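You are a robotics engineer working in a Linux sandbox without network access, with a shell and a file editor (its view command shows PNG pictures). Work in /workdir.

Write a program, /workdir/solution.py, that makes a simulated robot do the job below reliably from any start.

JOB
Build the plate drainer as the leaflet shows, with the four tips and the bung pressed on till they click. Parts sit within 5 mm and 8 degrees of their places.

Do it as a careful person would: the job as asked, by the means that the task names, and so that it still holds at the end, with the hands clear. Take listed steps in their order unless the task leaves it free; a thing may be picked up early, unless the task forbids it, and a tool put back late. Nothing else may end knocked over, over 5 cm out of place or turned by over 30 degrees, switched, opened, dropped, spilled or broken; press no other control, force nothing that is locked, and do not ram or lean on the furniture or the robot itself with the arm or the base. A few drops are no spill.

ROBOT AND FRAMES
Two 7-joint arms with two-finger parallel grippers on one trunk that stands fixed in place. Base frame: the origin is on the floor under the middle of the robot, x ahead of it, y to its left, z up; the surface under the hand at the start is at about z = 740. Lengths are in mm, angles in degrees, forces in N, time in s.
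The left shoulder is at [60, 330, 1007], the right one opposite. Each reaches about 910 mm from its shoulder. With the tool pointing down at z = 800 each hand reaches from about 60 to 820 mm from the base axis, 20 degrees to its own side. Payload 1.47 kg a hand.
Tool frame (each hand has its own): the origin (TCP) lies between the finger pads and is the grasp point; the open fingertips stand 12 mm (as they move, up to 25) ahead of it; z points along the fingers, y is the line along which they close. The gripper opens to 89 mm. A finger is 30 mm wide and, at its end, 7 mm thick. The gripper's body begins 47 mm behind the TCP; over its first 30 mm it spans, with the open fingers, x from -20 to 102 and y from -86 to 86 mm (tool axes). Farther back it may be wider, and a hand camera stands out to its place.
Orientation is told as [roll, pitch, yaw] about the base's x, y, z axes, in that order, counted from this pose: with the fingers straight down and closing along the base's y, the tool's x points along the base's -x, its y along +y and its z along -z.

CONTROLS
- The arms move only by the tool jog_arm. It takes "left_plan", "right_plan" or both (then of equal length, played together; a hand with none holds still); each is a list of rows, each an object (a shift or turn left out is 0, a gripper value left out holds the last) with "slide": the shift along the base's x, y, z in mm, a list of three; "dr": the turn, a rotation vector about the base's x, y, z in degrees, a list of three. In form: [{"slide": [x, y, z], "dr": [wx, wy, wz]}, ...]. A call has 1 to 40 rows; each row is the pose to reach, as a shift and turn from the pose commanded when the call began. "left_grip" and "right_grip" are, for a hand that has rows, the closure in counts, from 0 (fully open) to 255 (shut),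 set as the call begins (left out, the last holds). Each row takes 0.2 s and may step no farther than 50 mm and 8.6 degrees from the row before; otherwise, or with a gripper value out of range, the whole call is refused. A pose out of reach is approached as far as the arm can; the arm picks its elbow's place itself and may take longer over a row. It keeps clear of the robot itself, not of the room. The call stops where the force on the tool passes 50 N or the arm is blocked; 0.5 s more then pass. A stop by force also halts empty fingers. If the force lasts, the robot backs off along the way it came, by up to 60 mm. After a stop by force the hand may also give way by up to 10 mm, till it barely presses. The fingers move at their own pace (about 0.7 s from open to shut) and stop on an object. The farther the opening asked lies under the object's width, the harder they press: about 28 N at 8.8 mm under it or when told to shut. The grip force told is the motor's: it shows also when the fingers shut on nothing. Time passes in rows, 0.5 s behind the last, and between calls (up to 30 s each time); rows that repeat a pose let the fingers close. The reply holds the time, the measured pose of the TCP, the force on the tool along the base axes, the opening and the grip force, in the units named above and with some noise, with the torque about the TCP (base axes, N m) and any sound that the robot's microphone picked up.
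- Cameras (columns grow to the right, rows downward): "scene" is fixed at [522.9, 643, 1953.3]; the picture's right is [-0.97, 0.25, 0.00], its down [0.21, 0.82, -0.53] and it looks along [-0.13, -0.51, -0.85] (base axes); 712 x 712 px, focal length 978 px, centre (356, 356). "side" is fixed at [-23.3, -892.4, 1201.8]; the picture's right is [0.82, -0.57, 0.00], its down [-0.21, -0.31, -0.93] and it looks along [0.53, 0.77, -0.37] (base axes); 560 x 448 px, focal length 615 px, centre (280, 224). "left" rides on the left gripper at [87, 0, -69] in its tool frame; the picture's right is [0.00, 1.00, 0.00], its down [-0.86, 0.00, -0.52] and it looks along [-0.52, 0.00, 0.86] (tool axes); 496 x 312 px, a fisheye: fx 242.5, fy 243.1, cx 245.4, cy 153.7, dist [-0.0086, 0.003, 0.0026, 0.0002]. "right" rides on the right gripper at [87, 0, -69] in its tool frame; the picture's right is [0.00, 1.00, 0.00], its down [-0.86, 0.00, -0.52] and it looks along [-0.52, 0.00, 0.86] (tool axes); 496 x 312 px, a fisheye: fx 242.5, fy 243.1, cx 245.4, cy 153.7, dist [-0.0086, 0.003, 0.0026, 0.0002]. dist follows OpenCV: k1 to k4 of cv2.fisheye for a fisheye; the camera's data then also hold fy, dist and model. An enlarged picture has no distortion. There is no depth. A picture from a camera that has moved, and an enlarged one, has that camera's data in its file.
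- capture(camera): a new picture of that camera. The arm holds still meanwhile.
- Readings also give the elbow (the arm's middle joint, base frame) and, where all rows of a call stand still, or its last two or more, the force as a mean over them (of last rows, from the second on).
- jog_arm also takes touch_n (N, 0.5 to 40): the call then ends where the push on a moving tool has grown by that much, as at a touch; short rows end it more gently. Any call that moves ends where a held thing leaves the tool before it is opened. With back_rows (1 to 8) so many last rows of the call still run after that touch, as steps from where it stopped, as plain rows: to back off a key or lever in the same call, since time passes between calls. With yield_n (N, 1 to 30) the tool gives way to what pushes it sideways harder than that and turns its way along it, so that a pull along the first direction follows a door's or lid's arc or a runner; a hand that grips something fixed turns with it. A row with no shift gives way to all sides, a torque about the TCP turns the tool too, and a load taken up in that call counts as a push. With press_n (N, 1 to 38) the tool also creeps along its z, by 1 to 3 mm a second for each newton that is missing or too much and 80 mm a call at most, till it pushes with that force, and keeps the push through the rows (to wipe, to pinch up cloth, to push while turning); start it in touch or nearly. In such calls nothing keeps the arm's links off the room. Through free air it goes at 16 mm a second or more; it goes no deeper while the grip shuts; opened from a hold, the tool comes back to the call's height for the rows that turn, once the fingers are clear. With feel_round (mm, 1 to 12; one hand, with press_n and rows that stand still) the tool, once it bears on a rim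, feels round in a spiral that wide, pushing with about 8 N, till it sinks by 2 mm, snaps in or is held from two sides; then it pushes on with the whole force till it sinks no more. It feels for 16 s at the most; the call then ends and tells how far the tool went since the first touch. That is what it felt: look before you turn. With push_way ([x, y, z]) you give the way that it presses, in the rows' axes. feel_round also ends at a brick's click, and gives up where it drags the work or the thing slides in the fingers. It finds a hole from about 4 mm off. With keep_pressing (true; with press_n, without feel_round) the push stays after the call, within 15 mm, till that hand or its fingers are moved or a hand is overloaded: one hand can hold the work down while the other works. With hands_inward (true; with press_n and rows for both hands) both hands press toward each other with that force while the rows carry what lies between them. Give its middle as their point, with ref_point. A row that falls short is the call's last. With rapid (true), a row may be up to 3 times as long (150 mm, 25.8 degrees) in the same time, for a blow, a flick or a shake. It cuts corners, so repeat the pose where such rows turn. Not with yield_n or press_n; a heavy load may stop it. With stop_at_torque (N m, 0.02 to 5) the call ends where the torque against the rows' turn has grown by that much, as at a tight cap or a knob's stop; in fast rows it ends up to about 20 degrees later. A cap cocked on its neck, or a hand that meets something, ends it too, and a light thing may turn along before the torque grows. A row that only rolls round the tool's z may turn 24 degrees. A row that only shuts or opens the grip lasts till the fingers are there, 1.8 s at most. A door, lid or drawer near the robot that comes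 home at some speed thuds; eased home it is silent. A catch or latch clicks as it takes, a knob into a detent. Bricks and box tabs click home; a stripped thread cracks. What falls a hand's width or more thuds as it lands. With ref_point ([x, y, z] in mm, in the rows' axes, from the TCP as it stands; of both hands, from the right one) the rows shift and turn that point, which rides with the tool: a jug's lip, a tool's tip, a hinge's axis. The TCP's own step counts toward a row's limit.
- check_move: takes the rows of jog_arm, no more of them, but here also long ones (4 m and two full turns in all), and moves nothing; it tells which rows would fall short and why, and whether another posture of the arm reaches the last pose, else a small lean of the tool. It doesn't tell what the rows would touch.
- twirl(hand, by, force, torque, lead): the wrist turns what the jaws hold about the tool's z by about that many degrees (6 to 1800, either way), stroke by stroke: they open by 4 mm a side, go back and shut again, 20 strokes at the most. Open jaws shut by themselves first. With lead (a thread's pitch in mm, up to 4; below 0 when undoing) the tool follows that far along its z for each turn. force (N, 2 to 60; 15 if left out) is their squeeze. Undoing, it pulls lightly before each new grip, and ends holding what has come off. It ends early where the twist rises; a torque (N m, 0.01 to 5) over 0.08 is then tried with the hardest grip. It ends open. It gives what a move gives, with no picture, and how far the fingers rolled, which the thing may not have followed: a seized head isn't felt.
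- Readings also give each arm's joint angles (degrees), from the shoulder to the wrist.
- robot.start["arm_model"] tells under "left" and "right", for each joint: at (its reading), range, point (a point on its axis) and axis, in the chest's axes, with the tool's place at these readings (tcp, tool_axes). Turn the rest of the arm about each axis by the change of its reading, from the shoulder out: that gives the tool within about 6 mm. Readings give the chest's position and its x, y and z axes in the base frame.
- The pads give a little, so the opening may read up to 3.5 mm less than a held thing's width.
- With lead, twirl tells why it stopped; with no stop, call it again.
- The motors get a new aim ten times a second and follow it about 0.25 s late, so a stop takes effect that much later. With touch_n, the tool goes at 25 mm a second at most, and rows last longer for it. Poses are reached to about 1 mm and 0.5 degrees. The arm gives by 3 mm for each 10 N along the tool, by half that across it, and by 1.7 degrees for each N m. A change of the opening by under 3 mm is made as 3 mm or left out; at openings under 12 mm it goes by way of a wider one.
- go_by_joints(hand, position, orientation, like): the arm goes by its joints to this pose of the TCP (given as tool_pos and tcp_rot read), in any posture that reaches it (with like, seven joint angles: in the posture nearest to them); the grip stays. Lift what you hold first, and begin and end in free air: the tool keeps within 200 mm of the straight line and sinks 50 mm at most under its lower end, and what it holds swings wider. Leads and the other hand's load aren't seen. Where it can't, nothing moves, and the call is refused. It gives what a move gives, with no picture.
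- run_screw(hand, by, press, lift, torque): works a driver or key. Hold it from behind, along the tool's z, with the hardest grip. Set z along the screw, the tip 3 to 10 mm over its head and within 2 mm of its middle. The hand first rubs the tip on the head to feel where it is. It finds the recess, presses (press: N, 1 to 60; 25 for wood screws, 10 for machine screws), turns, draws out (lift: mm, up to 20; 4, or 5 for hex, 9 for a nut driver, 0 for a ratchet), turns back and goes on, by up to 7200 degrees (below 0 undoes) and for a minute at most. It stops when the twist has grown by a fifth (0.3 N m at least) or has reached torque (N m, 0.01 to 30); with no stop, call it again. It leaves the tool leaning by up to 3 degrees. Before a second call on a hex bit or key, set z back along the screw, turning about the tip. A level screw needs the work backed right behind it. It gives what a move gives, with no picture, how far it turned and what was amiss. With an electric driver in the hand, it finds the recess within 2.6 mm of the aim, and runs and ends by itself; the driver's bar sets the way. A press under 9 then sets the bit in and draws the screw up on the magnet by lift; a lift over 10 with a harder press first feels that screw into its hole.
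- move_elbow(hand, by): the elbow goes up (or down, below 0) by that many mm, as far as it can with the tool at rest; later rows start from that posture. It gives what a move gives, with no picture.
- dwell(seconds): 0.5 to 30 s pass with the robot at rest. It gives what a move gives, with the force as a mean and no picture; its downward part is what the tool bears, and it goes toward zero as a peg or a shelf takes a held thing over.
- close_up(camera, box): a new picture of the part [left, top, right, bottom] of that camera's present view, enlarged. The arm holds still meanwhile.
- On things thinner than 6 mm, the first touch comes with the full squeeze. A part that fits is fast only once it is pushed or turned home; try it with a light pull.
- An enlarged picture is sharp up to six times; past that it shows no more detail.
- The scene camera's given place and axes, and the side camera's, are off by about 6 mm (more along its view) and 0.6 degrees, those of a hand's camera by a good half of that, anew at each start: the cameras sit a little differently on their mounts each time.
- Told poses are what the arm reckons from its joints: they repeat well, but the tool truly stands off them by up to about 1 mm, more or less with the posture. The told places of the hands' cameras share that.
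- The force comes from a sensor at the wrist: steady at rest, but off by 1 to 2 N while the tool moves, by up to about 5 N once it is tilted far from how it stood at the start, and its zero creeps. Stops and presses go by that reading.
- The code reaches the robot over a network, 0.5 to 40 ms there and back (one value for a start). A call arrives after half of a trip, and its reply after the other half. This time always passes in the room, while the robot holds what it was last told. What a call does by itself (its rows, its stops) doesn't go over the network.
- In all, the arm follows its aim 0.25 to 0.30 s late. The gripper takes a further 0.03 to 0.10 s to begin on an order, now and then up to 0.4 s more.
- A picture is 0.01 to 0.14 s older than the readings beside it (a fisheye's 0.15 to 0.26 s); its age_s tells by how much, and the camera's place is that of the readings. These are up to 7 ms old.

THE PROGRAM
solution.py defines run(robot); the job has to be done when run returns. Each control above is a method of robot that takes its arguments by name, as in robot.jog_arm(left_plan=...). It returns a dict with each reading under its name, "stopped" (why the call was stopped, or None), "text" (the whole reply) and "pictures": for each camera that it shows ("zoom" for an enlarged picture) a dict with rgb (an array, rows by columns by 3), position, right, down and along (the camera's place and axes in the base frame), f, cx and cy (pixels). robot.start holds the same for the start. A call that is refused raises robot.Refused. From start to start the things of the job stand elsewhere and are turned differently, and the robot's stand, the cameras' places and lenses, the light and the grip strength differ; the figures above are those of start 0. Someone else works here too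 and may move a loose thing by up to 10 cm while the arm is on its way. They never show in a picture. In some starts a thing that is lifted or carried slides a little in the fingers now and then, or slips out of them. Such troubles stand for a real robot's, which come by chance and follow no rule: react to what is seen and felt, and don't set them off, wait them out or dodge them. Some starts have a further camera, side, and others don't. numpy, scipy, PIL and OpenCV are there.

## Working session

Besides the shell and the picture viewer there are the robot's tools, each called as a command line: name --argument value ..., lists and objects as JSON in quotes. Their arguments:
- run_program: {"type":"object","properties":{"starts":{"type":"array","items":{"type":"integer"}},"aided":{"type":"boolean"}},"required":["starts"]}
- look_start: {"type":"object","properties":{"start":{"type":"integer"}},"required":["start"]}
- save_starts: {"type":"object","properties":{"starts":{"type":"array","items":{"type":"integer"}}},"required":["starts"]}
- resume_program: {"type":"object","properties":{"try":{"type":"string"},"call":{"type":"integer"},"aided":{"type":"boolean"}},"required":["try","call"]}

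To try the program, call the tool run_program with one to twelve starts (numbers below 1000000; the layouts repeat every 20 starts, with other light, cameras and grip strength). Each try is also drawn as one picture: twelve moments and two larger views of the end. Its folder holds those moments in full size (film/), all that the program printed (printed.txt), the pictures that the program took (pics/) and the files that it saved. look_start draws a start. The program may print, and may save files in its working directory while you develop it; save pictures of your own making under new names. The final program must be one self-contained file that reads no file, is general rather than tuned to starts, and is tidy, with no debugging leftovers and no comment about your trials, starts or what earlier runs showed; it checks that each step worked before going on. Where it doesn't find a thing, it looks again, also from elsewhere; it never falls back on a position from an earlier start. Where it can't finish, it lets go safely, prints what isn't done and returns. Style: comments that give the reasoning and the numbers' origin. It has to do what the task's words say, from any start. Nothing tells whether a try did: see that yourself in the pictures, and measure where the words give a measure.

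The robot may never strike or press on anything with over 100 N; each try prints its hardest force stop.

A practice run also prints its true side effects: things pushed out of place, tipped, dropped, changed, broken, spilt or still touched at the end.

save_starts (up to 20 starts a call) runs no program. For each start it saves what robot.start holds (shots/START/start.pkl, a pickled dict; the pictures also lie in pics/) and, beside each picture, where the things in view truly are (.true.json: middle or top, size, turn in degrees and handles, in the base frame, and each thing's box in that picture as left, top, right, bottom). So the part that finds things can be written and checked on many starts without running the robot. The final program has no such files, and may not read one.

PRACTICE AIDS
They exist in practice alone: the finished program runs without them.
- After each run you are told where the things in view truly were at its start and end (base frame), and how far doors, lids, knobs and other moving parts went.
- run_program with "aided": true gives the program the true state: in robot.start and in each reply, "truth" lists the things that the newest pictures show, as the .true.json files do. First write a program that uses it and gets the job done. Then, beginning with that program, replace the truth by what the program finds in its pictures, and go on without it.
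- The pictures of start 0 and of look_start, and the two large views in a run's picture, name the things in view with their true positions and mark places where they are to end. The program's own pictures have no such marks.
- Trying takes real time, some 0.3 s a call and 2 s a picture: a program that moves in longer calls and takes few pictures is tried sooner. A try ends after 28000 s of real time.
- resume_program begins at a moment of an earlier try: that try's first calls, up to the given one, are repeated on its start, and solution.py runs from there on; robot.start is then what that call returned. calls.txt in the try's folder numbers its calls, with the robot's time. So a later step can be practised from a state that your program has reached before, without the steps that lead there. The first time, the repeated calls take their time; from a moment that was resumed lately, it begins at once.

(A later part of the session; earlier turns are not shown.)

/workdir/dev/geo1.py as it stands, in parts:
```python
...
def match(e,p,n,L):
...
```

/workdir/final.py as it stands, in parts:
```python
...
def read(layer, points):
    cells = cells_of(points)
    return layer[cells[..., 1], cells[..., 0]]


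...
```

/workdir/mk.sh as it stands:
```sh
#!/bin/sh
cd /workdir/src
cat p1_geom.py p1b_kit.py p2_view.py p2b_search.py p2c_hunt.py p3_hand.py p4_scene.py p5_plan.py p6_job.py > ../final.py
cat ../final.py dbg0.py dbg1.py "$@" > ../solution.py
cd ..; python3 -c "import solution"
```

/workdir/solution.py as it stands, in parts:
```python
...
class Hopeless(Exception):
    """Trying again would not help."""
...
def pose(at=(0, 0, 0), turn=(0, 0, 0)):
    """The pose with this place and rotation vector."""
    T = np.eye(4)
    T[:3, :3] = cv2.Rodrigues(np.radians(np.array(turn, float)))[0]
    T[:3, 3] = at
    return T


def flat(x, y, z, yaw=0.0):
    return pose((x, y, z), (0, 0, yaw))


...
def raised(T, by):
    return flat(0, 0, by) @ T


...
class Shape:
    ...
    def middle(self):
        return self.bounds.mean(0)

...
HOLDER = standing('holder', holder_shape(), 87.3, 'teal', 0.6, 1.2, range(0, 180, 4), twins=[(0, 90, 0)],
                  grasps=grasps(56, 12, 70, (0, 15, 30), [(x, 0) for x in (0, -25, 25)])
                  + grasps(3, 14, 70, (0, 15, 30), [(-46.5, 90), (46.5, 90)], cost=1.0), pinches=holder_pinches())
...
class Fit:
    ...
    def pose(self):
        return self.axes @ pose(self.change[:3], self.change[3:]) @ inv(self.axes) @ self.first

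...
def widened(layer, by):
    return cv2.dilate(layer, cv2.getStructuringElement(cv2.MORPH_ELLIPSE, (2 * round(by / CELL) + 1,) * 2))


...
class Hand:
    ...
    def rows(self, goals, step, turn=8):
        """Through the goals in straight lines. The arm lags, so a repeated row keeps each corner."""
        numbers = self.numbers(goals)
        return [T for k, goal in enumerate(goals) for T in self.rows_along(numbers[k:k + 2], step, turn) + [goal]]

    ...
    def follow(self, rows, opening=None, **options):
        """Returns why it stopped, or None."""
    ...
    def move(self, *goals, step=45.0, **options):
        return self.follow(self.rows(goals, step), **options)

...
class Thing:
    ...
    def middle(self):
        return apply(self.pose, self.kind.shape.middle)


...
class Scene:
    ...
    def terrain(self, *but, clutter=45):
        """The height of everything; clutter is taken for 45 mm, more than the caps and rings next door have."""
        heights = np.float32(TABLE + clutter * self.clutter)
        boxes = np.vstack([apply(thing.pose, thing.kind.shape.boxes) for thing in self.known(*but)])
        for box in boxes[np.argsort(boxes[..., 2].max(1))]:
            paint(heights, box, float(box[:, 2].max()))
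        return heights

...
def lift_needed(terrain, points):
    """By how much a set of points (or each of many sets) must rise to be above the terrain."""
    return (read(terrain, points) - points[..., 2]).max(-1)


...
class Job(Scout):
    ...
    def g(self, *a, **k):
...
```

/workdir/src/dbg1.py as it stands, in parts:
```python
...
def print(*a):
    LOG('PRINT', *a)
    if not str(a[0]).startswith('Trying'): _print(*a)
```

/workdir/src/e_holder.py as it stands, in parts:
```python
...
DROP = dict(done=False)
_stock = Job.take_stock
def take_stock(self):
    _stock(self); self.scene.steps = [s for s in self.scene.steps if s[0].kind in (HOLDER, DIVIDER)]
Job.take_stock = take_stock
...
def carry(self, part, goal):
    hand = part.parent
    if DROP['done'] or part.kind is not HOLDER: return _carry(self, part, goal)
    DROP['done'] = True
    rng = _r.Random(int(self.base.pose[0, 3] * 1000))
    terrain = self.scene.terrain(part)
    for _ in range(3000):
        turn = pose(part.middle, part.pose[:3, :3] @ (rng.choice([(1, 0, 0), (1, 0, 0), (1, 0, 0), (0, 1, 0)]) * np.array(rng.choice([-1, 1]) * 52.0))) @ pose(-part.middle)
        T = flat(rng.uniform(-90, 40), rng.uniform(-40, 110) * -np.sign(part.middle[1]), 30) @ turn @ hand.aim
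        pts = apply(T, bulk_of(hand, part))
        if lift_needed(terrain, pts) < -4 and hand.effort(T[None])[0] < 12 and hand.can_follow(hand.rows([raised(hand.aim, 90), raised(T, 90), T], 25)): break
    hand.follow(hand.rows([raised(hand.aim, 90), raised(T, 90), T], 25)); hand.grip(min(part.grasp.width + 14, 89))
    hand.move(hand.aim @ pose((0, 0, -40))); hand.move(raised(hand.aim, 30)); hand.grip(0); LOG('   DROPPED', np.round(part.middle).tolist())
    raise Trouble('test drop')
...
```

```bash
cd /workdir; n=$(grep -n "== insert divider" runs/034_start0/log.txt | sed -n 2p | cut -d: -f1); tail -n +$n runs/034_start0/log.txt | sed -n 1,110p | cut -c1-175 | sed -e 's/J\[[^]]*\] P\[[^]]*\]//' | grep -v "look v"
```

```text
== insert divider t=264
   r t268.7 n21 [455.5, -301.6, 984.8] hd9 ln0 miss [-0.1, 0.1, 0.2, 0.0, 0.1, 0.3] F [0.3, 0.0, 0.1] op 4.0   
   r t272.2 n15 [434.0, -215.5, 963.0] hd95 ln0 miss [-0.4, -0.4, -0.1, 0.1, -0.1, -0.2] F [0.3, 0.2, -0.1] op 4.0   
     fit base [49] sup 0.81 n 405 [-0.3, -0.3, 0.0, 0.0, 0.0, -0.1]
     fit holder [50, 51] sup 0.90 n 305 [0.0, -0.2, -0.1, -0.0, -0.0, -0.1]
     fit divider [50, 51] sup 0.94 n 216 [0.6, 0.0, 0.1, 0.0, 0.4, 0.0]
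     fit divider [50, 51] sup 0.95 n 224 [2.4, -0.0, 2.0, -0.0, 0.1, -0.0]
   r t273.6 n2 [434.3, -215.6, 959.1] hd94 ln0 miss [-0.3, 0.2, -0.2, 0.2, -0.2, 0.1] F [0.4, 0.3, 0.0] op 4.0   
   r t274.9 n5 [434.9, -215.5, 954.5] hd94 ln0 miss [-0.2, 0.8, -4.6, 0.2, -0.2, 0.1] F [0.2, 0.2, 0.6] op 4.0  {'touch_n': 3}
   r t275.8 n25 [433.9, -215.1, 954.6] hd94 ln1 miss [-0.1, -0.1, -93.2, 0.1, -0.3, 0.1] F [0.3, 0.2, 0.5] op 4.0  {'touch_n':
   LOWER touched True left 90.2 of 82.5
   r t277.0 n25 [434.3, -215.0, 950.6] hd95 ln0 miss [-0.0, 0.3, -89.2, 0.0, 0.4, -0.2] F [0.4, -0.1, 0.7] op 4.0  {'touch_n':
   LOWER touched True left 86.2 of 82.5
   r t278.3 n25 [433.6, -215.4, 950.5] hd95 ln0 miss [-0.4, -0.4, -89.1, -0.5, 0.2, -0.2] F [0.5, 0.3, 0.3] op 4.0  {'touch_n'
   LOWER touched True left 86.1 of 82.5
   r t279.9 n5 [433.0, -216.0, 962.2] hd95 ln1 miss [-0.5, -0.6, 0.3, -0.1, -0.0, 0.0] F [0.1, 0.3, -0.3] op 4.0   
   r t281.2 n4 [434.1, -215.8, 962.8] hd95 ln0 miss [-0.5, 0.0, 0.1, 0.1, -0.1, -0.2] F [0.1, 0.4, -0.4] op 4.0   
     fit base [52] sup 0.79 n 383 [0.3, 0.2, -0.1, 0.0, 0.0, 0.2]
     fit holder [53, 54] sup 0.88 n 305 [-0.2, 0.1, 0.1, 0.1, -0.0, -0.2]
     fit divider [53, 54] sup 0.91 n 218 [0.8, -0.0, 0.5, 1.2, 0.5, 0.0]
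     fit divider [53, 54] sup 0.92 n 222 [2.6, -0.1, 0.5, 1.2, -0.7, -0.0]
   r t282.6 n2 [433.7, -216.8, 958.7] hd94 ln1 miss [-0.3, -0.5, 0.6, 0.1, -0.0, 0.1] F [0.5, 0.2, 0.2] op 4.0   
   r t283.9 n4 [434.5, -216.4, 954.1] hd94 ln1 miss [-0.0, 0.4, -3.8, 0.1, -0.0, 0.1] F [0.2, 0.1, 0.5] op 4.0  {'touch_n': 3}
   r t284.8 n25 [434.5, -216.6, 954.1] hd94 ln1 miss [-1.3, 2.3, -92.2, 0.1, -0.0, 0.1] F [0.4, 0.1, 0.6] op 4.0  {'touch_n': 
   LOWER touched True left 89.3 of 82.5
   r t285.8 n25 [435.0, -216.4, 954.1] hd94 ln1 miss [-1.1, 2.8, -92.2, 0.2, -0.0, 0.1] F [0.5, 0.1, 0.5] op 4.0  {'touch_n': 
   LOWER touched True left 89.3 of 82.5
   r t286.9 n25 [433.7, -216.4, 954.1] hd95 ln2 miss [-1.0, 1.5, -92.2, -0.4, -0.2, -0.4] F [0.3, 0.4, 0.5] op 4.0  {'touch_n'
   LOWER touched True left 89.3 of 82.5
   r t288.4 n5 [432.6, -216.1, 965.9] hd95 ln2 miss [0.4, -1.1, 0.2, 0.0, 0.0, 0.0] F [0.2, 0.1, -0.2] op 4.0   
   r t289.8 n4 [434.0, -216.1, 962.8] hd94 ln1 miss [0.1, 0.3, 0.5, 0.0, 0.5, 0.2] F [0.1, 0.4, -0.3] op 4.0   
     fit base [55] sup 0.82 n 394 [-0.8, 0.0, -0.3, 0.0, -0.0, -0.2]
     fit holder [56, 57] sup 0.90 n 305 [0.3, -0.7, 0.1, 0.1, 0.1, 0.2]
     fit divider [56, 57] sup 0.93 n 217 [-0.1, 0.0, 0.2, 0.3, -0.2, -0.0]
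   l t294.9 n21 [311.0, 68.8, 1034.7] hd-133 ln19 miss [0.4, -0.2, -0.0, -0.3, 0.1, 0.2] F [0.1, 0.4, 0.2] op 88.4   
   l t297.7 n11 [301.7, -136.0, 1036.8] hd150 ln28 miss [0.5, -0.2, 0.1, 0.2, 0.0, 0.1] F [0.1, 0.5, 0.2] op 88.4   
     fit divider [56, 57, 58] sup 0.84 n 413 [-0.8, 0.1, 2.5, 0.3, -0.4, -0.0]
     fit divider [56, 57] sup 0.93 n 221 [0.3, -0.0, 0.0, 0.0, -0.1, 0.0]
   l t302.6 n21 [320.0, 294.7, 1032.5] hd-48 ln9 miss [-0.6, 0.8, -0.2, 0.1, 0.1, 0.1] F [0.2, 0.1, 0.2] op 88.4   
   l t305.4 n11 [330.0, 500.3, 1030.3] hd30 ln0 miss [0.1, -0.3, -0.3, 0.1, -0.2, -0.1] F [0.4, 0.2, 0.2] op 88.4   
   r t306.3 n2 [433.4, -215.9, 961.8] hd94 ln2 miss [0.2, -0.2, 0.0, -0.2, -0.2, 0.1] F [0.1, 0.2, 0.1] op 4.0   
   r t307.7 n4 [433.9, -215.7, 954.2] hd94 ln2 miss [0.3, 0.4, -1.4, -0.2, -0.2, 0.1] F [0.2, -0.1, 0.6] op 4.0  {'touch_n': 3
   r t308.7 n25 [434.0, -215.8, 954.2] hd94 ln2 miss [-0.2, 2.8, -89.8, -0.2, -0.2, 0.1] F [0.0, 0.2, 0.5] op 4.0  {'touch_n':
   LOWER touched True left 86.9 of 82.5
   r t309.9 n25 [433.5, -216.1, 954.2] hd94 ln2 miss [-0.4, 2.3, -89.9, 0.0, -0.2, 0.1] F [0.0, 0.1, 1.1] op 4.0  {'touch_n': 
   LOWER touched True left 86.9 of 82.5
   r t311.1 n25 [433.7, -216.3, 954.2] hd95 ln2 miss [-0.7, 2.5, -89.8, -0.2, -0.0, -0.3] F [0.1, 0.0, 0.9] op 4.0  {'touch_n'
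   LOWER touched True left 86.9 of 82.5
   r t312.6 n5 [433.0, -216.4, 966.4] hd95 ln1 miss [-0.0, -0.7, -0.2, 0.4, 0.2, 0.0] F [0.2, 0.0, 0.0] op 4.0   
   r t314.0 n4 [432.9, -216.5, 966.1] hd94 ln1 miss [-0.5, -0.2, -0.3, 0.2, 0.1, 0.2] F [-0.1, 0.1, 0.2] op 4.0   
     fit base [59] sup 0.79 n 396 [0.9, 0.2, 0.2, 0.0, -0.0, 0.1]
     fit holder [60, 61] sup 0.89 n 306 [-0.1, 0.5, -0.1, -0.2, -0.1, 0.0]
     fit divider [60, 61] sup 0.91 n 223 [0.2, -0.3, 0.1, -0.6, -0.2, -0.0]
   l t319.1 n21 [310.5, 67.4, 1035.0] hd-133 ln19 miss [0.9, -0.6, 0.1, -0.0, -0.0, 0.2] F [0.0, 0.1, 0.4] op 88.4   
   l t321.9 n11 [301.2, -136.7, 1037.9] hd150 ln28 miss [0.3, 0.4, -0.2, 0.0, 0.0, 0.1] F [-0.1, 0.7, 0.4] op 88.4   
     fit divider [60, 61, 62] sup 0.86 n 418 [-0.5, -0.3, 1.8, -0.6, -0.0, -0.1]
     fit divider [60, 61] sup 0.91 n 223 [0.1, -0.0, -0.1, -0.0, -0.2, -0.0]
   l t326.9 n21 [321.0, 294.8, 1032.7] hd-47 ln9 miss [-0.0, -0.4, -0.2, 0.0, -0.1, -0.3] F [0.1, 0.3, 0.2] op 88.4   
   l t329.6 n11 [330.0, 500.2, 1030.9] hd30 ln0 miss [0.1, -0.2, -0.9, 0.1, -0.3, 0.1] F [0.0, 0.3, 0.3] op 88.4   
   r t330.5 n2 [434.1, -216.6, 963.6] hd94 ln1 miss [0.6, -0.1, 0.4, 0.1, 0.2, 0.2] F [0.1, 0.0, -0.1] op 4.0   
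   r t331.9 n4 [433.8, -217.2, 954.8] hd94 ln1 miss [0.0, -0.4, 0.2, 0.1, 0.2, 0.2] F [-0.2, 0.3, 0.0] op 4.0  {'touch_n': 3} 
   r t332.9 n25 [434.0, -217.2, 954.3] hd95 ln1 miss [-0.2, 1.2, -87.7, 0.1, 0.2, -0.3] F [-0.3, 0.3, 0.5] op 4.0  {'touch_n':
   LOWER touched True left 84.8 of 82.5
   r t334.4 n25 [435.1, -217.0, 954.3] hd94 ln1 miss [-0.0, 2.3, -87.7, -0.4, -0.1, 0.2] F [-0.4, 0.2, 0.7] op 4.0  {'touch_n'
   LOWER touched True left 84.8 of 82.5
   r t335.9 n25 [433.7, -217.3, 953.9] hd95 ln1 miss [-0.2, 0.9, -87.3, 0.0, -0.2, -0.2] F [0.1, 0.2, 0.8] op 4.0  {'touch_n':
   LOWER touched True left 84.4 of 82.5
   r t337.4 n5 [433.1, -217.4, 966.2] hd95 ln1 miss [-0.1, -0.6, -0.3, -0.1, -0.0, 0.0] F [-0.1, 0.1, -0.2] op 4.0   
   r t338.8 n4 [433.6, -215.5, 967.9] hd95 ln1 miss [0.2, -0.1, 0.1, 0.0, -0.2, -0.2] F [-0.3, 0.2, -0.2] op 4.0   
     fit base [63] sup 0.77 n 403 [0.1, -0.2, 0.1, 0.0, -0.0, -0.1]
     fit holder [64, 65] sup 0.90 n 307 [-0.0, 0.3, -0.1, 0.2, 0.1, 0.1]
     fit divider [64, 65] sup 0.89 n 221 [0.1, 0.0, -0.0, -0.2, -0.1, -0.0]
     fit divider [64, 65] sup 0.89 n 220 [0.7, -0.0, -1.0, -0.2, -0.3, -0.0]
   r t340.1 n2 [433.9, -214.3, 964.5] hd94 ln1 miss [-0.0, 0.1, -0.7, 0.2, -0.1, 0.3] F [-0.1, 0.2, 0.1] op 4.0   
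   r t341.6 n5 [433.7, -214.3, 954.4] hd94 ln1 miss [-0.0, -0.1, 0.4, 0.1, 0.4, 0.3] F [-0.1, 0.2, 0.1] op 4.0  {'touch_n': 3}
   r t347.0 n25 [433.7, -213.8, 870.6] hd95 ln1 miss [0.5, 0.0, -4.3, 0.2, -0.1, -0.2] F [-0.1, 0.3, 0.4] op 4.0  {'touch_n': 3
   LOWER touched True left 1.3 of 82.5
   r t348.1 n2 [433.7, -213.8, 870.6] hd95 ln1 miss [-0.0, -0.0, 0.0, 0.0, -0.0, 0.0] F [-0.3, 0.2, 0.0] op 16.1   
   r t349.6 n5 [434.1, -214.3, 900.8] hd95 ln1 miss [-0.6, 0.2, -0.2, -0.1, -0.0, -0.0] F [-0.2, 0.2, -0.1] op 16.1   
   r t350.6 n2 [433.6, -214.4, 909.2] hd95 ln1 miss [-0.4, -0.4, -0.2, -0.1, -0.0, -0.0] F [0.0, 0.5, -0.4] op 16.1   
     fit divider [66] sup 0.87 n 133 [0.2, -0.1, -0.0, -0.1, 0.1, -0.2]
== inspect  t=351
   snap 5
   r t352.4 n5 [385.8, -66.7, 908.7] hd120 ln0 miss [0.5, 0.1, 0.3, -0.1, -0.1, 0.2] F [-0.2, 0.1, -0.2] op 88.9   
   r t355.2 n11 [483.9, -50.1, 909.0] hd40 ln0 miss [-0.0, 0.7, 0.0, -0.3, 0.1, 0.0] F [-0.3, 0.3, 0.1] op 88.9   
   r t358.2 n12 [480.3, -146.4, 908.5] hd-40 ln0 miss [-0.0, 0.9, 0.5, 0.0, 0.2, -0.0] F [0.1, 0.3, -0.2] op 88.9   
   r t360.5 n9 [352.9, -112.7, 908.8] hd-100 ln0 miss [-0.3, 0.0, 0.2, 0.3, 0.1, 0.2] F [0.0, 0.3, 0.2] op 88.9   
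     fit base [67, 68, 69, 70] sup 0.80 n 2980 [0.7, 0.1, -0.0, -0.1, -0.1, 0.2]
```

```bash
cd /workdir; cat > tmp/st3.py <<'E'
import glob,re,collections,sys
C=collections.defaultdict(collections.Counter); bad=[]
for d in sorted(glob.glob('runs/0[23]*_start*')):
    if int(d[5:8]) not in (24,28,31,32,33,34): continue
    try: L=open(d+'/log.txt').read()
    except: continue
    for blk in re.split(r'\n(?===)',L):
        m=re.match(r'== insert (\w+)',blk)
        if m and 'TROUBLE' not in blk:
            n=len(re.findall(r'fit base',blk)); C[m[1]][n]+=1
            if n>=4: bad.append((d[5:],m[1],n))
        elif m and 'does not go in' in blk: bad.append((d[5:],m[1],'FAIL'))
for k,c in C.items(): print(k,sorted(c.items()))
print(bad)
E
python3 tmp/st3.py; grep -n "def measure_held" -A75 src/p6_job.py | cut -d- -f2-
```

```text
rail [(2, 120), (4, 1)]
hoop [(1, 356), (2, 4), (3, 1)]
bung [(2, 55), (4, 3), (6, 1), (8, 1)]
prong [(2, 240)]
tip [(1, 229), (2, 9), (3, 2)]
holder [(1, 1), (2, 63), (4, 5), (6, 1), (12, 1)]
divider [(1, 127), (2, 7), (3, 4), (5, 1), (6, 1), (8, 1)]
[('024_start25', 'holder', 4), ('024_start29', 'bung', 6), ('024_start30', 'holder', 4), ('028_start33', 'bung', 4), ('031_start45', 'holder', 4), ('031_start50', 'rail', 4), ('031_start58', 'bung', 4), ('032_start71', 'divider', 8), ('033_start73', 'bung', 8), ('033_start76', 'holder', 4), ('033_start78', 'holder', 6), ('033_start78', 'divider', 6), ('033_start79', 'holder', 4), ('033_start80', 'holder', 12), ('033_start84', 'bung', 4), ('034_start0', 'divider', 5)]
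477:    def measure_held(self, part, views, doubtful):
        """Between the pads a part can shift along the tool's x and z and swing about its y, which its
        own hand's camera tells worst. Where it may have slid, the other hand takes a look from the side."""
        along, helper = 0.05 if part.kind is HOOP else 1, self.other(part.parent)
        firm, slid = (along, 0.5, along, 0.8, 0.8 * along, 0.1), (4, 0.5, 4, 0.8, 5, 0.1)
        fit = self.fit_held(part, views, firm)
        doubtful = doubtful or fit.support < 0.6 or self.fit_held(part, views, slid).support > fit.support + 0.2
        if doubtful and (side := self.planner.side_view(helper, part)) is not None:
            with contextlib.suppress(Trouble):
                self.fly(helper, side, opening=89)
                both = self.fit_held(part, [*views, helper.look(part.points)], slid)
                if abs(both.change).max() > 1.5:  # by less than that the two cameras may disagree
                    self.confirm(part, both, 0.5)
                    fit = self.fit_held(part, views, firm)
            self.park(helper)
        self.confirm(part, fit, 0.45)

    def measure_seat(self, hand, part, seat, doubtful):
        wide = hand.look()
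        if not self.measure_on_table(self.base, [wide], 0.5 if part.tries == 1 else 0.35):  # the part hides much of it
            self.find_again(self.base)
            raise Trouble('the base had been moved')
        mouth = apply(raised(seat.pose, seat.depth - 8), part.kind.shape.edges[:, :3] * (1.3, 1.3, 0))
        close = [hand.look(np.vstack([part.points, mouth]))]
        if close[0].focal[0] < 800 and part.kind is not HOOP:
            eye = wide.camera[:3, 3]
            close.append(hand.look(mouth[[norm(mouth - eye, axis=1).argmin()]]))
        for bearer, host in zip(seat.bearers, seat.hosts):
            if host is self.base:
                self.measure_on_table(host, [wide, *close], 0.35)
            elif not self.measure(host, close, self.play_of(host), 0.35):
                self.doubt(bearer)
                raise Trouble(f'the {host.kind.name} is not in its place')
        self.measure_held(part, close, doubtful)
        if part.kind is HOOP:
            self.measure_leg(hand, part, seat)

    def measure_leg(self, hand, hoop, seat):
        """Hold the leg nearest to the camera half in front of its hole and see how much it covers."""
        eye = (hand.pose @ hand.mount)[:3, 3]
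        side = np.sign(apply(inv(hoop.pose), eye)[0])
        rail, local = min(zip(seat.hosts, seat.locals), key=lambda pair: norm(pair[0].pose[:3, 3] - eye))
        for beyond in (0, 4, -4, 8, -8):
            hole, eye = apply(rail.pose, (local[0, 3], 0, 21.3)), (hand.pose @ hand.mount)[:3, 3]
            edge = apply(hoop.pose, (side * (44.4 + beyond), 0, 0))
            goal = hole + (eye - edge) * 10 / (eye - edge)[2]
            hand.travel(flat(*goal - edge) @ hand.pose, step=8)
            view = hand.look([hole])
            self.measure(rail, [view], (0.4, 0.4, 0.1, 0.05, 0.05, 0.05), 0.35)
            shift = shift_over_hole(view, HOOP.shape, hoop.pose, apply(rail.pose, (local[0, 3], 0, 21.3)))
            if shift is not None:
                return hoop.put(flat(*0.95 * shift) @ hoop.pose, hand)

    @staticmethod
    def play_of(part):
        """Seated parts have half a millimetre of play. Slender ones may lean in it by up to 3 degrees,
        which takes the tip on a prong 6 mm aside."""
        shift, lean = 3 if part.kind is TIP else 0.6, 1.5 if part.kind in (PRONG, HOOP, TIP) else 0.3
        return shift, shift, 0.4, lean, lean, 0.6

    def lower(self, hand, T, depth, force):
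        """From `depth` + 3 above `T` down to a touch; slowly where the part enters and where it lands."""
        heights = np.r_[np.arange(depth + 1.5, depth - 5, -1.5), np.arange(depth - 8, 4, -5), np.arange(3, -4.5, -1.5)]
        heights = np.minimum.accumulate(heights)
        touched = hand.play([raised(T, h) for h in heights[heights < hand.aim[2, 3] - T[2, 3]]], touch_n=force)
        return touched, hand.pose[2, 3] - T[2, 3]

    def press(self, hand, part, force):
        """Returns whether the part clicked on and has not popped off again. Once it is half in, it is pressed on harder."""
        heard, height = '', hand.pose[2, 3]
        for more in (0, 3, 6, 9):
            hand.play([hand.aim] * 8, press_n=min(force + more, 36), push_way=[0, 0, -1])
            heard += hand.state['text']
            if re.search(r'\b(snap|click)', heard) or height - hand.pose[2, 3] < 4:
                break
        for _ in range(6):  # the arm is a spring of 0.3 mm/N that stays wound up after a press
```

```bash
cd /workdir; python3 - <<'E'
s=open('src/e_holder.py').read()
s=s.replace("    _stock(self);","    _stock(self); DROP['grasps'] = HOLDER.grasps; HOLDER.grasps = [g for g in HOLDER.grasps if g.width == 3];")
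s=s.replace("    DROP['done'] = True\n","    DROP['done'] = True; HOLDER.grasps = DROP['grasps']\n")
s=s.replace("rng.choice([(1, 0, 0), (1, 0, 0), (1, 0, 0), (0, 1, 0)]) * np.array(rng.choice([-1, 1]) * 52.0)","(1, 0, 0) * np.array(rng.choice([-1, 1]) * 62.0)")
s=s.replace("flat(rng.uniform(-90, 40), rng.uniform(-40, 110) * -np.sign(part.middle[1]), 30) @ turn","flat(rng.uniform(-130, 60), rng.uniform(-60, 130) * -np.sign(part.middle[1]), rng.uniform(10, 40)) @ pose(part.middle, (0, 0, rng.uniform(-90, 90))) @ pose(-part.middle) @ turn")
s=s.replace("hand.rows([raised(hand.aim, 90), raised(T, 90), T], 25)","hand.rows([raised(hand.aim, 150), raised(T, 150), T], 25)")
s=s.replace("terrain = self.scene.terrain(part)","terrain = widened(self.scene.terrain(part, clutter=25), 6)")
s=s.replace("lift_needed(terrain, pts) < -4","lift_needed(terrain, pts) < -3")
s=s.replace("    hand.follow(","    else: raise Hopeless('no place for the test drop')\n    hand.follow(")
s=s.replace("hand.move(hand.aim @ pose((0, 0, -40))); hand.move(raised(hand.aim, 30))","hand.move(raised(hand.aim @ pose((0, 0, -20)), 10)); hand.move(raised(hand.aim, 60))")
open('src/e_holder.py','w').write(s)
E
./mk.sh e_holder.py; python3 -c "compile(open('solution.py').read(),'s','exec')"
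```

```text
(no output)
```

run_program --starts '[0,2,4,7,10,11,12,13,16,18]'

```text
start 0: the program ran to its end; ended at 410 s after 299 calls; force stops 0; side effects: none; picture: runs/035_start0/film.png
truly, at the start (base frame, mm): drip base middle [445.0, -97.0, 754.0], turned -85.0 degrees; hoop rail middle [281.0, 15.0, 751.0], turned -87.0 degrees; hoop rail middle [266.0, -236.0, 751.0], turned 107.0 degrees; plate hoop middle [333.0, 203.0, 798.0], turned -5.0 degrees; plate hoop middle [366.0, 201.0, 798.0], turned -5.0 degrees; plate hoop middle [400.0, 198.0, 798.0], turned -5.0 degrees; plate hoop middle [434.0, 195.0, 798.0], turned -5.0 degrees; plate hoop middle [468.0, 192.0, 798.0], turned -5.0 degrees; plate hoop middle [502.0, 190.0, 798.0], turned -5.0 degrees; glass prong middle [387.0, -320.0, 801.0], turned -88.0 degrees; glass prong middle [431.0, -319.0, 801.0], turned -88.0 degrees; glass prong middle [474.0, -317.0, 801.0], turned -88.0 degrees; glass prong middle [518.0, -316.0, 801.0], turned -88.0 degrees; cutlery holder middle [628.0, -349.0, 784.0], turned -64.0 degrees; cutlery divider middle [447.0, -400.0, 795.0], turned -93.0 degrees; cutlery divider middle [483.0, -402.0, 795.0], turned -93.0 degrees
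truly, at the end (base frame, mm): drip base middle [445.0, -97.0, 754.0], turned -85.0 degrees; hoop rail middle [281.0, 15.0, 751.0], turned -87.0 degrees; hoop rail middle [266.0, -236.0, 751.0], turned 107.0 degrees; plate hoop middle [333.0, 203.0, 798.0], turned -5.0 degrees; plate hoop middle [366.0, 201.0, 798.0], turned -5.0 degrees; plate hoop middle [400.0, 198.0, 798.0], turned -5.0 degrees; plate hoop middle [434.0, 195.0, 798.0], turned -5.0 degrees; plate hoop middle [468.0, 192.0, 798.0], turned -5.0 degrees; plate hoop middle [502.0, 190.0, 798.0], turned -5.0 degrees; glass prong middle [386.0, -320.0, 801.0], turned -88.0 degrees; glass prong middle [430.0, -318.0, 801.0], turned -88.0 degrees; glass prong middle [474.0, -317.0, 801.0], turned -88.0 degrees; glass prong middle [518.0, -315.0, 801.0], turned -88.0 degrees; cutlery holder middle [419.0, -216.0, 791.0], turned -86.0 degrees; cutlery divider middle [404.0, -218.0, 802.0], turned 95.0 degrees; cutlery divider middle [434.0, -215.0, 802.0], turned 94.0 degrees
The plate drainer is built.

start 2: the program ran to its end; ended at 420 s after 283 calls; force stops 0; side effects: none; picture: runs/035_start2/film.png
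truly, at the start (base frame, mm): drip base middle [583.0, -93.0, 754.0], turned -89.0 degrees; hoop rail middle [379.0, 16.0, 751.0], turned -93.0 degrees; hoop rail middle [354.0, -247.0, 751.0], turned -107.0 degrees; plate hoop middle [468.0, 151.0, 798.0], turned 7.0 degrees; plate hoop middle [502.0, 155.0, 798.0], turned 7.0 degrees; plate hoop middle [536.0, 159.0, 798.0], turned 7.0 degrees; plate hoop middle [570.0, 163.0, 798.0], turned 7.0 degrees; plate hoop middle [603.0, 167.0, 798.0], turned 7.0 degrees; plate hoop middle [637.0, 171.0, 798.0], turned 7.0 degrees; glass prong middle [502.0, -312.0, 801.0], turned -88.0 degrees; glass prong middle [546.0, -311.0, 801.0], turned -88.0 degrees; glass prong middle [590.0, -310.0, 801.0], turned -88.0 degrees; glass prong middle [634.0, -308.0, 801.0], turned -88.0 degrees; cutlery holder middle [744.0, -403.0, 784.0], turned -177.0 degrees; cutlery divider middle [458.0, -408.0, 795.0], turned -75.0 degrees; cutlery divider middle [493.0, -399.0, 795.0], turned -75.0 degrees
truly, at the end (base frame, mm): drip base middle [583.0, -93.0, 754.0], turned -89.0 degrees; hoop rail middle [379.0, 16.0, 751.0], turned -93.0 degrees; hoop rail middle [354.0, -247.0, 751.0], turned -107.0 degrees; plate hoop middle [468.0, 151.0, 798.0], turned 7.0 degrees; plate hoop middle [502.0, 155.0, 798.0], turned 7.0 degrees; plate hoop middle [536.0, 159.0, 798.0], turned 7.0 degrees; plate hoop middle [570.0, 163.0, 798.0], turned 7.0 degrees; plate hoop middle [603.0, 167.0, 798.0], turned 7.0 degrees; plate hoop middle [637.0, 171.0, 798.0], turned 7.0 degrees; glass prong middle [502.0, -312.0, 801.0], turned -88.0 degrees; glass prong middle [546.0, -311.0, 801.0], turned -88.0 degrees; glass prong middle [590.0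, -310.0, 801.0], turned -88.0 degrees; glass prong middle [634.0, -308.0, 801.0], turned -88.0 degrees; cutlery holder middle [549.0, -210.0, 791.0], turned 91.0 degrees; cutlery divider middle [535.0, -210.0, 802.0], turned 91.0 degrees; cutlery divider middle [565.0, -210.0, 802.0], turned 91.0 degrees
The plate drainer is built.

start 4: the program ran to its end; ended at 337 s after 235 calls; force stops 0; side effects: none; picture: runs/035_start4/film.png
truly, at the start (base frame, mm): drip base middle [468.0, 17.0, 754.0], turned -87.0 degrees; hoop rail middle [273.0, 136.0, 751.0], turned -88.0 degrees; hoop rail middle [264.0, -120.0, 751.0], turned -100.0 degrees; plate hoop middle [389.0, 289.0, 798.0], turned -3.0 degrees; plate hoop middle [423.0, 287.0, 798.0], turned -3.0 degrees; plate hoop middle [457.0, 285.0, 798.0], turned -3.0 degrees; plate hoop middle [491.0, 284.0, 798.0], turned -3.0 degrees; plate hoop middle [525.0, 282.0, 798.0], turned -3.0 degrees; plate hoop middle [559.0, 280.0, 798.0], turned -3.0 degrees; glass prong middle [406.0, -213.0, 801.0], turned -88.0 degrees; glass prong middle [450.0, -211.0, 801.0], turned -88.0 degrees; glass prong middle [494.0, -209.0, 801.0], turned -88.0 degrees; glass prong middle [538.0, -207.0, 801.0], turned -88.0 degrees; cutlery holder middle [681.0, -219.0, 784.0], turned 106.0 degrees; cutlery divider middle [361.0, -315.0, 795.0], turned -83.0 degrees; cutlery divider middle [397.0, -311.0, 795.0], turned -83.0 degrees
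truly, at the end (base frame, mm): drip base middle [468.0, 17.0, 754.0], turned -87.0 degrees; hoop rail middle [273.0, 136.0, 751.0], turned -88.0 degrees; hoop rail middle [264.0, -120.0, 751.0], turned -100.0 degrees; plate hoop middle [389.0, 289.0, 798.0], turned -3.0 degrees; plate hoop middle [423.0, 287.0, 798.0], turned -3.0 degrees; plate hoop middle [457.0, 285.0, 798.0], turned -3.0 degrees; plate hoop middle [491.0, 284.0, 798.0], turned -3.0 degrees; plate hoop middle [525.0, 282.0, 798.0], turned -3.0 degrees; plate hoop middle [559.0, 280.0, 798.0], turned -3.0 degrees; glass prong middle [403.0, -213.0, 801.0], turned -87.0 degrees; glass prong middle [447.0, -211.0, 801.0], turned -87.0 degrees; glass prong middle [491.0, -208.0, 801.0], turned -87.0 degrees; glass prong middle [535.0, -206.0, 801.0], turned -87.0 degrees; cutlery holder middle [437.0, -100.0, 791.0], turned -87.0 degrees; cutlery divider middle [422.0, -101.0, 802.0], turned -87.0 degrees; cutlery divider middle [452.0, -99.0, 802.0], turned 93.0 degrees
The plate drainer is built.

start 7: the program ran to its end; ended at 352 s after 231 calls; force stops 0; side effects: none; picture: runs/035_start7/film.png
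truly, at the start (base frame, mm): drip base middle [446.0, 122.0, 754.0], turned -94.0 degrees; hoop rail middle [288.0, 229.0, 751.0], turned -83.0 degrees; hoop rail middle [272.0, -11.0, 751.0], turned -99.0 degrees; plate hoop middle [389.0, 394.0, 798.0], turned 2.0 degrees; plate hoop middle [423.0, 395.0, 798.0], turned 2.0 degrees; plate hoop middle [457.0, 397.0, 798.0], turned 2.0 degrees; plate hoop middle [491.0, 398.0, 798.0], turned 2.0 degrees; plate hoop middle [525.0, 400.0, 798.0], turned 2.0 degrees; plate hoop middle [559.0, 401.0, 798.0], turned 2.0 degrees; glass prong middle [402.0, -96.0, 801.0], turned -92.0 degrees; glass prong middle [446.0, -97.0, 801.0], turned -92.0 degrees; glass prong middle [490.0, -99.0, 801.0], turned -92.0 degrees; glass prong middle [534.0, -101.0, 801.0], turned -92.0 degrees; cutlery holder middle [539.0, -193.0, 784.0], turned -113.0 degrees; cutlery divider middle [313.0, -193.0, 795.0], turned -71.0 degrees; cutlery divider middle [347.0, -182.0, 795.0], turned -71.0 degrees
truly, at the end (base frame, mm): drip base middle [446.0, 122.0, 754.0], turned -94.0 degrees; hoop rail middle [288.0, 229.0, 751.0], turned -83.0 degrees; hoop rail middle [272.0, -11.0, 751.0], turned -99.0 degrees; plate hoop middle [389.0, 394.0, 798.0], turned 2.0 degrees; plate hoop middle [423.0, 395.0, 798.0], turned 2.0 degrees; plate hoop middle [457.0, 397.0, 798.0], turned 2.0 degrees; plate hoop middle [491.0, 398.0, 798.0], turned 2.0 degrees; plate hoop middle [525.0, 400.0, 798.0], turned 2.0 degrees; plate hoop middle [559.0, 401.0, 798.0], turned 2.0 degrees; glass prong middle [402.0, -96.0, 801.0], turned -92.0 degrees; glass prong middle [446.0, -97.0, 801.0], turned -92.0 degrees; glass prong middle [490.0, -99.0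, 801.0], turned -92.0 degrees; glass prong middle [534.0, -101.0, 801.0], turned -92.0 degrees; cutlery holder middle [403.0, 9.0, 791.0], turned 86.0 degrees; cutlery divider middle [418.0, 8.0, 802.0], turned -94.0 degrees; cutlery divider middle [388.0, 10.0, 802.0], turned -94.0 degrees
The plate drainer is built.

start 10: the program ran to its end; ended at 360 s after 235 calls; force stops 0; side effects: none; picture: runs/035_start10/film.png
truly, at the start (base frame, mm): drip base middle [571.0, -8.0, 754.0], turned -91.0 degrees; hoop rail middle [373.0, 190.0, 751.0], turned 84.0 degrees; hoop rail middle [395.0, -162.0, 751.0], turned -96.0 degrees; plate hoop middle [464.0, 257.0, 798.0], turned 0.0 degrees; plate hoop middle [498.0, 256.0, 798.0], turned 0.0 degrees; plate hoop middle [532.0, 256.0, 798.0], turned 0.0 degrees; plate hoop middle [566.0, 256.0, 798.0], turned 0.0 degrees; plate hoop middle [600.0, 256.0, 798.0], turned 0.0 degrees; plate hoop middle [634.0, 256.0, 798.0], turned 0.0 degrees; glass prong middle [490.0, -206.0, 801.0], turned -94.0 degrees; glass prong middle [534.0, -210.0, 801.0], turned -94.0 degrees; glass prong middle [578.0, -213.0, 801.0], turned -94.0 degrees; glass prong middle [622.0, -216.0, 801.0], turned -94.0 degrees; cutlery holder middle [739.0, -280.0, 784.0], turned -92.0 degrees; cutlery divider middle [458.0, -296.0, 795.0], turned -99.0 degrees; cutlery divider middle [494.0, -302.0, 795.0], turned -99.0 degrees
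truly, at the end (base frame, mm): drip base middle [571.0, -8.0, 754.0], turned -91.0 degrees; hoop rail middle [373.0, 190.0, 751.0], turned 84.0 degrees; hoop rail middle [395.0, -162.0, 751.0], turned -96.0 degrees; plate hoop middle [464.0, 257.0, 798.0], turned 0.0 degrees; plate hoop middle [498.0, 256.0, 798.0], turned 0.0 degrees; plate hoop middle [532.0, 256.0, 798.0], turned 0.0 degrees; plate hoop middle [566.0, 256.0, 798.0], turned 0.0 degrees; plate hoop middle [600.0, 256.0, 798.0], turned 0.0 degrees; plate hoop middle [634.0, 256.0, 798.0], turned 0.0 degrees; glass prong middle [490.0, -206.0, 801.0], turned -94.0 degrees; glass prong middle [534.0, -210.0, 801.0], turned -94.0 degrees; glass prong middle [578.0, -213.0, 801.0], turned -94.0 degrees; glass prong middle [622.0, -216.0, 801.0], turned -94.0 degrees; cutlery holder middle [534.0, -124.0, 791.0], turned 89.0 degrees; cutlery divider middle [519.0, -124.0, 802.0], turned -91.0 degrees; cutlery divider middle [549.0, -125.0, 802.0], turned -91.0 degrees
The plate drainer is built.

start 11: the program ran to its end; ended at 298 s after 210 calls; force stops 0; side effects: none; picture: runs/035_start11/film.png
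truly, at the start (base frame, mm): drip base middle [469.0, -84.0, 754.0], turned 85.0 degrees; hoop rail middle [308.0, 24.0, 751.0], turned 88.0 degrees; hoop rail middle [318.0, -232.0, 751.0], turned -88.0 degrees; plate hoop middle [438.0, 174.0, 798.0], turned -3.0 degrees; plate hoop middle [472.0, 172.0, 798.0], turned -3.0 degrees; plate hoop middle [506.0, 170.0, 798.0], turned -3.0 degrees; plate hoop middle [540.0, 168.0, 798.0], turned -3.0 degrees; plate hoop middle [574.0, 166.0, 798.0], turned -3.0 degrees; plate hoop middle [608.0, 165.0, 798.0], turned -3.0 degrees; glass prong middle [456.0, -300.0, 801.0], turned -89.0 degrees; glass prong middle [500.0, -299.0, 801.0], turned -89.0 degrees; glass prong middle [544.0, -298.0, 801.0], turned -89.0 degrees; glass prong middle [588.0, -297.0, 801.0], turned -89.0 degrees; cutlery holder middle [558.0, -421.0, 784.0], turned -168.0 degrees; cutlery divider middle [380.0, -405.0, 795.0], turned -94.0 degrees; cutlery divider middle [416.0, -407.0, 795.0], turned -94.0 degrees
truly, at the end (base frame, mm): drip base middle [469.0, -84.0, 754.0], turned 85.0 degrees; hoop rail middle [308.0, 24.0, 751.0], turned 88.0 degrees; hoop rail middle [318.0, -232.0, 751.0], turned -88.0 degrees; plate hoop middle [438.0, 174.0, 798.0], turned -3.0 degrees; plate hoop middle [472.0, 172.0, 798.0], turned -3.0 degrees; plate hoop middle [506.0, 170.0, 798.0], turned -3.0 degrees; plate hoop middle [540.0, 168.0, 798.0], turned -3.0 degrees; plate hoop middle [574.0, 166.0, 798.0], turned -3.0 degrees; plate hoop middle [608.0, 165.0, 798.0], turned -3.0 degrees; glass prong middle [456.0, -300.0, 801.0], turned -89.0 degrees; glass prong middle [500.0, -299.0, 801.0], turned -89.0 degrees; glass prong middle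 [544.0, -298.0, 801.0], turned -89.0 degrees; glass prong middle [588.0, -297.0, 801.0], turned -89.0 degrees; cutlery holder middle [515.0, 29.0, 791.0], turned -95.0 degrees; cutlery divider middle [500.0, 30.0, 802.0], turned 85.0 degrees; cutlery divider middle [530.0, 28.0, 802.0], turned 84.0 degrees
The plate drainer is built.

start 12: the program ran to its end; ended at 1723 s after 1370 calls; force stops 0; side effects: rack block tipped; picture: runs/035_start12/film.png
truly, at the start (base frame, mm): drip base middle [593.0, -40.0, 754.0], turned -90.0 degrees; hoop rail middle [433.0, 83.0, 751.0], turned -96.0 degrees; hoop rail middle [412.0, -255.0, 751.0], turned -91.0 degrees; plate hoop middle [555.0, 289.0, 798.0], turned -10.0 degrees; plate hoop middle [588.0, 283.0, 798.0], turned -10.0 degrees; plate hoop middle [622.0, 277.0, 798.0], turned -10.0 degrees; plate hoop middle [655.0, 272.0, 798.0], turned -10.0 degrees; plate hoop middle [689.0, 266.0, 798.0], turned -10.0 degrees; plate hoop middle [722.0, 260.0, 798.0], turned -10.0 degrees; glass prong middle [512.0, -244.0, 801.0], turned -90.0 degrees; glass prong middle [556.0, -245.0, 801.0], turned -90.0 degrees; glass prong middle [600.0, -245.0, 801.0], turned -90.0 degrees; glass prong middle [644.0, -245.0, 801.0], turned -90.0 degrees; cutlery holder middle [673.0, -353.0, 784.0], turned 142.0 degrees; cutlery divider middle [545.0, -332.0, 795.0], turned -63.0 degrees; cutlery divider middle [577.0, -316.0, 795.0], turned -63.0 degrees
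truly, at the end (base frame, mm): drip base middle [593.0, -40.0, 754.0], turned -90.0 degrees; hoop rail middle [433.0, 83.0, 751.0], turned -96.0 degrees; hoop rail middle [412.0, -255.0, 751.0], turned -91.0 degrees; plate hoop middle [555.0, 289.0, 798.0], turned -10.0 degrees; plate hoop middle [588.0, 283.0, 798.0], turned -10.0 degrees; plate hoop middle [622.0, 277.0, 798.0], turned -10.0 degrees; plate hoop middle [655.0, 272.0, 798.0], turned -10.0 degrees; plate hoop middle [689.0, 266.0, 798.0], turned -10.0 degrees; plate hoop middle [722.0, 260.0, 798.0], turned -10.0 degrees; glass prong middle [538.0, -175.0, 767.0], turned -33.0 degrees; glass prong middle [583.0, -177.0, 766.0], turned 1.0 degrees; glass prong middle [627.0, -174.0, 764.0], turned -3.0 degrees; glass prong middle [640.0, -144.0, 757.0], turned 158.0 degrees; cutlery holder middle [671.0, -340.0, 784.0], turned 60.0 degrees; cutlery divider middle [545.0, -332.0, 795.0], turned -63.0 degrees; cutlery divider middle [577.0, -316.0, 795.0], turned -63.0 degrees
Stopped: the holder does not go in. Not put in: 1 x holder, 2 x divider

start 13: the program ran to its end; ended at 1106 s after 652 calls; force stops 0; side effects: none; picture: runs/035_start13/film.png
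truly, at the start (base frame, mm): drip base middle [558.0, 5.0, 754.0], turned -93.0 degrees; hoop rail middle [377.0, 149.0, 751.0], turned -95.0 degrees; hoop rail middle [362.0, -118.0, 751.0], turned -74.0 degrees; plate hoop middle [458.0, 280.0, 798.0], turned 0.0 degrees; plate hoop middle [492.0, 280.0, 798.0], turned 0.0 degrees; plate hoop middle [526.0, 280.0, 798.0], turned 0.0 degrees; plate hoop middle [560.0, 280.0, 798.0], turned 0.0 degrees; plate hoop middle [594.0, 280.0, 798.0], turned 0.0 degrees; plate hoop middle [628.0, 280.0, 798.0], turned 0.0 degrees; glass prong middle [479.0, -203.0, 801.0], turned -89.0 degrees; glass prong middle [523.0, -203.0, 801.0], turned -89.0 degrees; glass prong middle [567.0, -202.0, 801.0], turned -89.0 degrees; glass prong middle [611.0, -201.0, 801.0], turned -89.0 degrees; cutlery holder middle [756.0, -268.0, 784.0], turned 29.0 degrees; cutlery divider middle [576.0, -280.0, 795.0], turned -106.0 degrees; cutlery divider middle [611.0, -290.0, 795.0], turned -106.0 degrees
truly, at the end (base frame, mm): drip base middle [558.0, 5.0, 754.0], turned -93.0 degrees; hoop rail middle [377.0, 149.0, 751.0], turned -95.0 degrees; hoop rail middle [362.0, -118.0, 751.0], turned -74.0 degrees; plate hoop middle [458.0, 280.0, 798.0], turned 0.0 degrees; plate hoop middle [492.0, 280.0, 798.0], turned 0.0 degrees; plate hoop middle [526.0, 280.0, 798.0], turned 0.0 degrees; plate hoop middle [560.0, 280.0, 798.0], turned 0.0 degrees; plate hoop middle [594.0, 280.0, 798.0], turned 0.0 degrees; plate hoop middle [628.0, 280.0, 798.0], turned 0.0 degrees; glass prong middle [478.0, -203.0, 801.0], turned -89.0 degrees; glass prong middle [522.0, -203.0, 801.0], turned -89.0 degrees; glass prong middle [566.0, -202.0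, 801.0], turned -89.0 degrees; glass prong middle [610.0, -202.0, 801.0], turned -89.0 degrees; cutlery holder middle [869.0, -308.0, 768.0], turned 155.0 degrees; cutlery divider middle [576.0, -280.0, 795.0], turned -106.0 degrees; cutlery divider middle [611.0, -290.0, 795.0], turned -106.0 degrees
Stopped: the holder is nowhere to be seen. Not put in: 1 x holder, 2 x divider

start 16: the program ran to its end; ended at 348 s after 236 calls; force stops 0; side effects: none; picture: runs/035_start16/film.png
truly, at the start (base frame, mm): drip base middle [554.0, 2.0, 754.0], turned -92.0 degrees; hoop rail middle [391.0, 121.0, 751.0], turned -97.0 degrees; hoop rail middle [386.0, -140.0, 751.0], turned 97.0 degrees; plate hoop middle [458.0, 280.0, 798.0], turned 0.0 degrees; plate hoop middle [492.0, 280.0, 798.0], turned 0.0 degrees; plate hoop middle [526.0, 280.0, 798.0], turned 0.0 degrees; plate hoop middle [560.0, 280.0, 798.0], turned 0.0 degrees; plate hoop middle [594.0, 280.0, 798.0], turned 0.0 degrees; plate hoop middle [628.0, 280.0, 798.0], turned 0.0 degrees; glass prong middle [533.0, -218.0, 801.0], turned -90.0 degrees; glass prong middle [577.0, -218.0, 801.0], turned -90.0 degrees; glass prong middle [621.0, -218.0, 801.0], turned -90.0 degrees; glass prong middle [665.0, -218.0, 801.0], turned -90.0 degrees; cutlery holder middle [792.0, -261.0, 784.0], turned 73.0 degrees; cutlery divider middle [520.0, -298.0, 795.0], turned -101.0 degrees; cutlery divider middle [555.0, -305.0, 795.0], turned -101.0 degrees
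truly, at the end (base frame, mm): drip base middle [554.0, 2.0, 754.0], turned -92.0 degrees; hoop rail middle [391.0, 121.0, 751.0], turned -97.0 degrees; hoop rail middle [386.0, -140.0, 751.0], turned 97.0 degrees; plate hoop middle [458.0, 280.0, 798.0], turned 0.0 degrees; plate hoop middle [492.0, 280.0, 798.0], turned 0.0 degrees; plate hoop middle [526.0, 280.0, 798.0], turned 0.0 degrees; plate hoop middle [560.0, 280.0, 798.0], turned 0.0 degrees; plate hoop middle [594.0, 280.0, 798.0], turned 0.0 degrees; plate hoop middle [628.0, 280.0, 798.0], turned 0.0 degrees; glass prong middle [533.0, -218.0, 801.0], turned -90.0 degrees; glass prong middle [577.0, -218.0, 801.0], turned -90.0 degrees; glass prong middle [621.0, -218.0, 801.0], turned -90.0 degrees; glass prong middle [665.0, -218.0, 801.0], turned -90.0 degrees; cutlery holder middle [514.0, -113.0, 791.0], turned -92.0 degrees; cutlery divider middle [499.0, -112.0, 802.0], turned -92.0 degrees; cutlery divider middle [529.0, -114.0, 802.0], turned -92.0 degrees
The plate drainer is built.

start 18: the program ran to its end; ended at 365 s after 236 calls; force stops 0; side effects: none; picture: runs/035_start18/film.png
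truly, at the start (base frame, mm): drip base middle [485.0, 50.0, 754.0], turned -90.0 degrees; hoop rail middle [314.0, 280.0, 751.0], turned -98.0 degrees; hoop rail middle [277.0, -57.0, 751.0], turned -85.0 degrees; plate hoop middle [403.0, 357.0, 798.0], turned 5.0 degrees; plate hoop middle [437.0, 360.0, 798.0], turned 5.0 degrees; plate hoop middle [471.0, 364.0, 798.0], turned 5.0 degrees; plate hoop middle [505.0, 367.0, 798.0], turned 5.0 degrees; plate hoop middle [539.0, 370.0, 798.0], turned 5.0 degrees; plate hoop middle [573.0, 373.0, 798.0], turned 5.0 degrees; glass prong middle [397.0, -155.0, 801.0], turned -90.0 degrees; glass prong middle [441.0, -155.0, 801.0], turned -90.0 degrees; glass prong middle [485.0, -155.0, 801.0], turned -90.0 degrees; glass prong middle [529.0, -155.0, 801.0], turned -90.0 degrees; cutlery holder middle [652.0, -204.0, 784.0], turned 123.0 degrees; cutlery divider middle [466.0, -246.0, 795.0], turned -80.0 degrees; cutlery divider middle [502.0, -240.0, 795.0], turned -80.0 degrees
truly, at the end (base frame, mm): drip base middle [485.0, 50.0, 754.0], turned -90.0 degrees; hoop rail middle [314.0, 280.0, 751.0], turned -98.0 degrees; hoop rail middle [277.0, -57.0, 751.0], turned -85.0 degrees; plate hoop middle [403.0, 357.0, 798.0], turned 5.0 degrees; plate hoop middle [437.0, 360.0, 798.0], turned 5.0 degrees; plate hoop middle [471.0, 364.0, 798.0], turned 5.0 degrees; plate hoop middle [505.0, 367.0, 798.0], turned 5.0 degrees; plate hoop middle [539.0, 370.0, 798.0], turned 5.0 degrees; plate hoop middle [573.0, 373.0, 798.0], turned 5.0 degrees; glass prong middle [397.0, -155.0, 801.0], turned -90.0 degrees; glass prong middle [441.0, -155.0, 801.0], turned -90.0 degrees; glass prong middle [485.0, -155.0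, 801.0], turned -90.0 degrees; glass prong middle [529.0, -155.0, 801.0], turned -90.0 degrees; cutlery holder middle [449.0, -67.0, 791.0], turned 90.0 degrees; cutlery divider middle [434.0, -67.0, 802.0], turned -90.0 degrees; cutlery divider middle [465.0, -67.0, 802.0], turned -90.0 degrees
The plate drainer is built.
```

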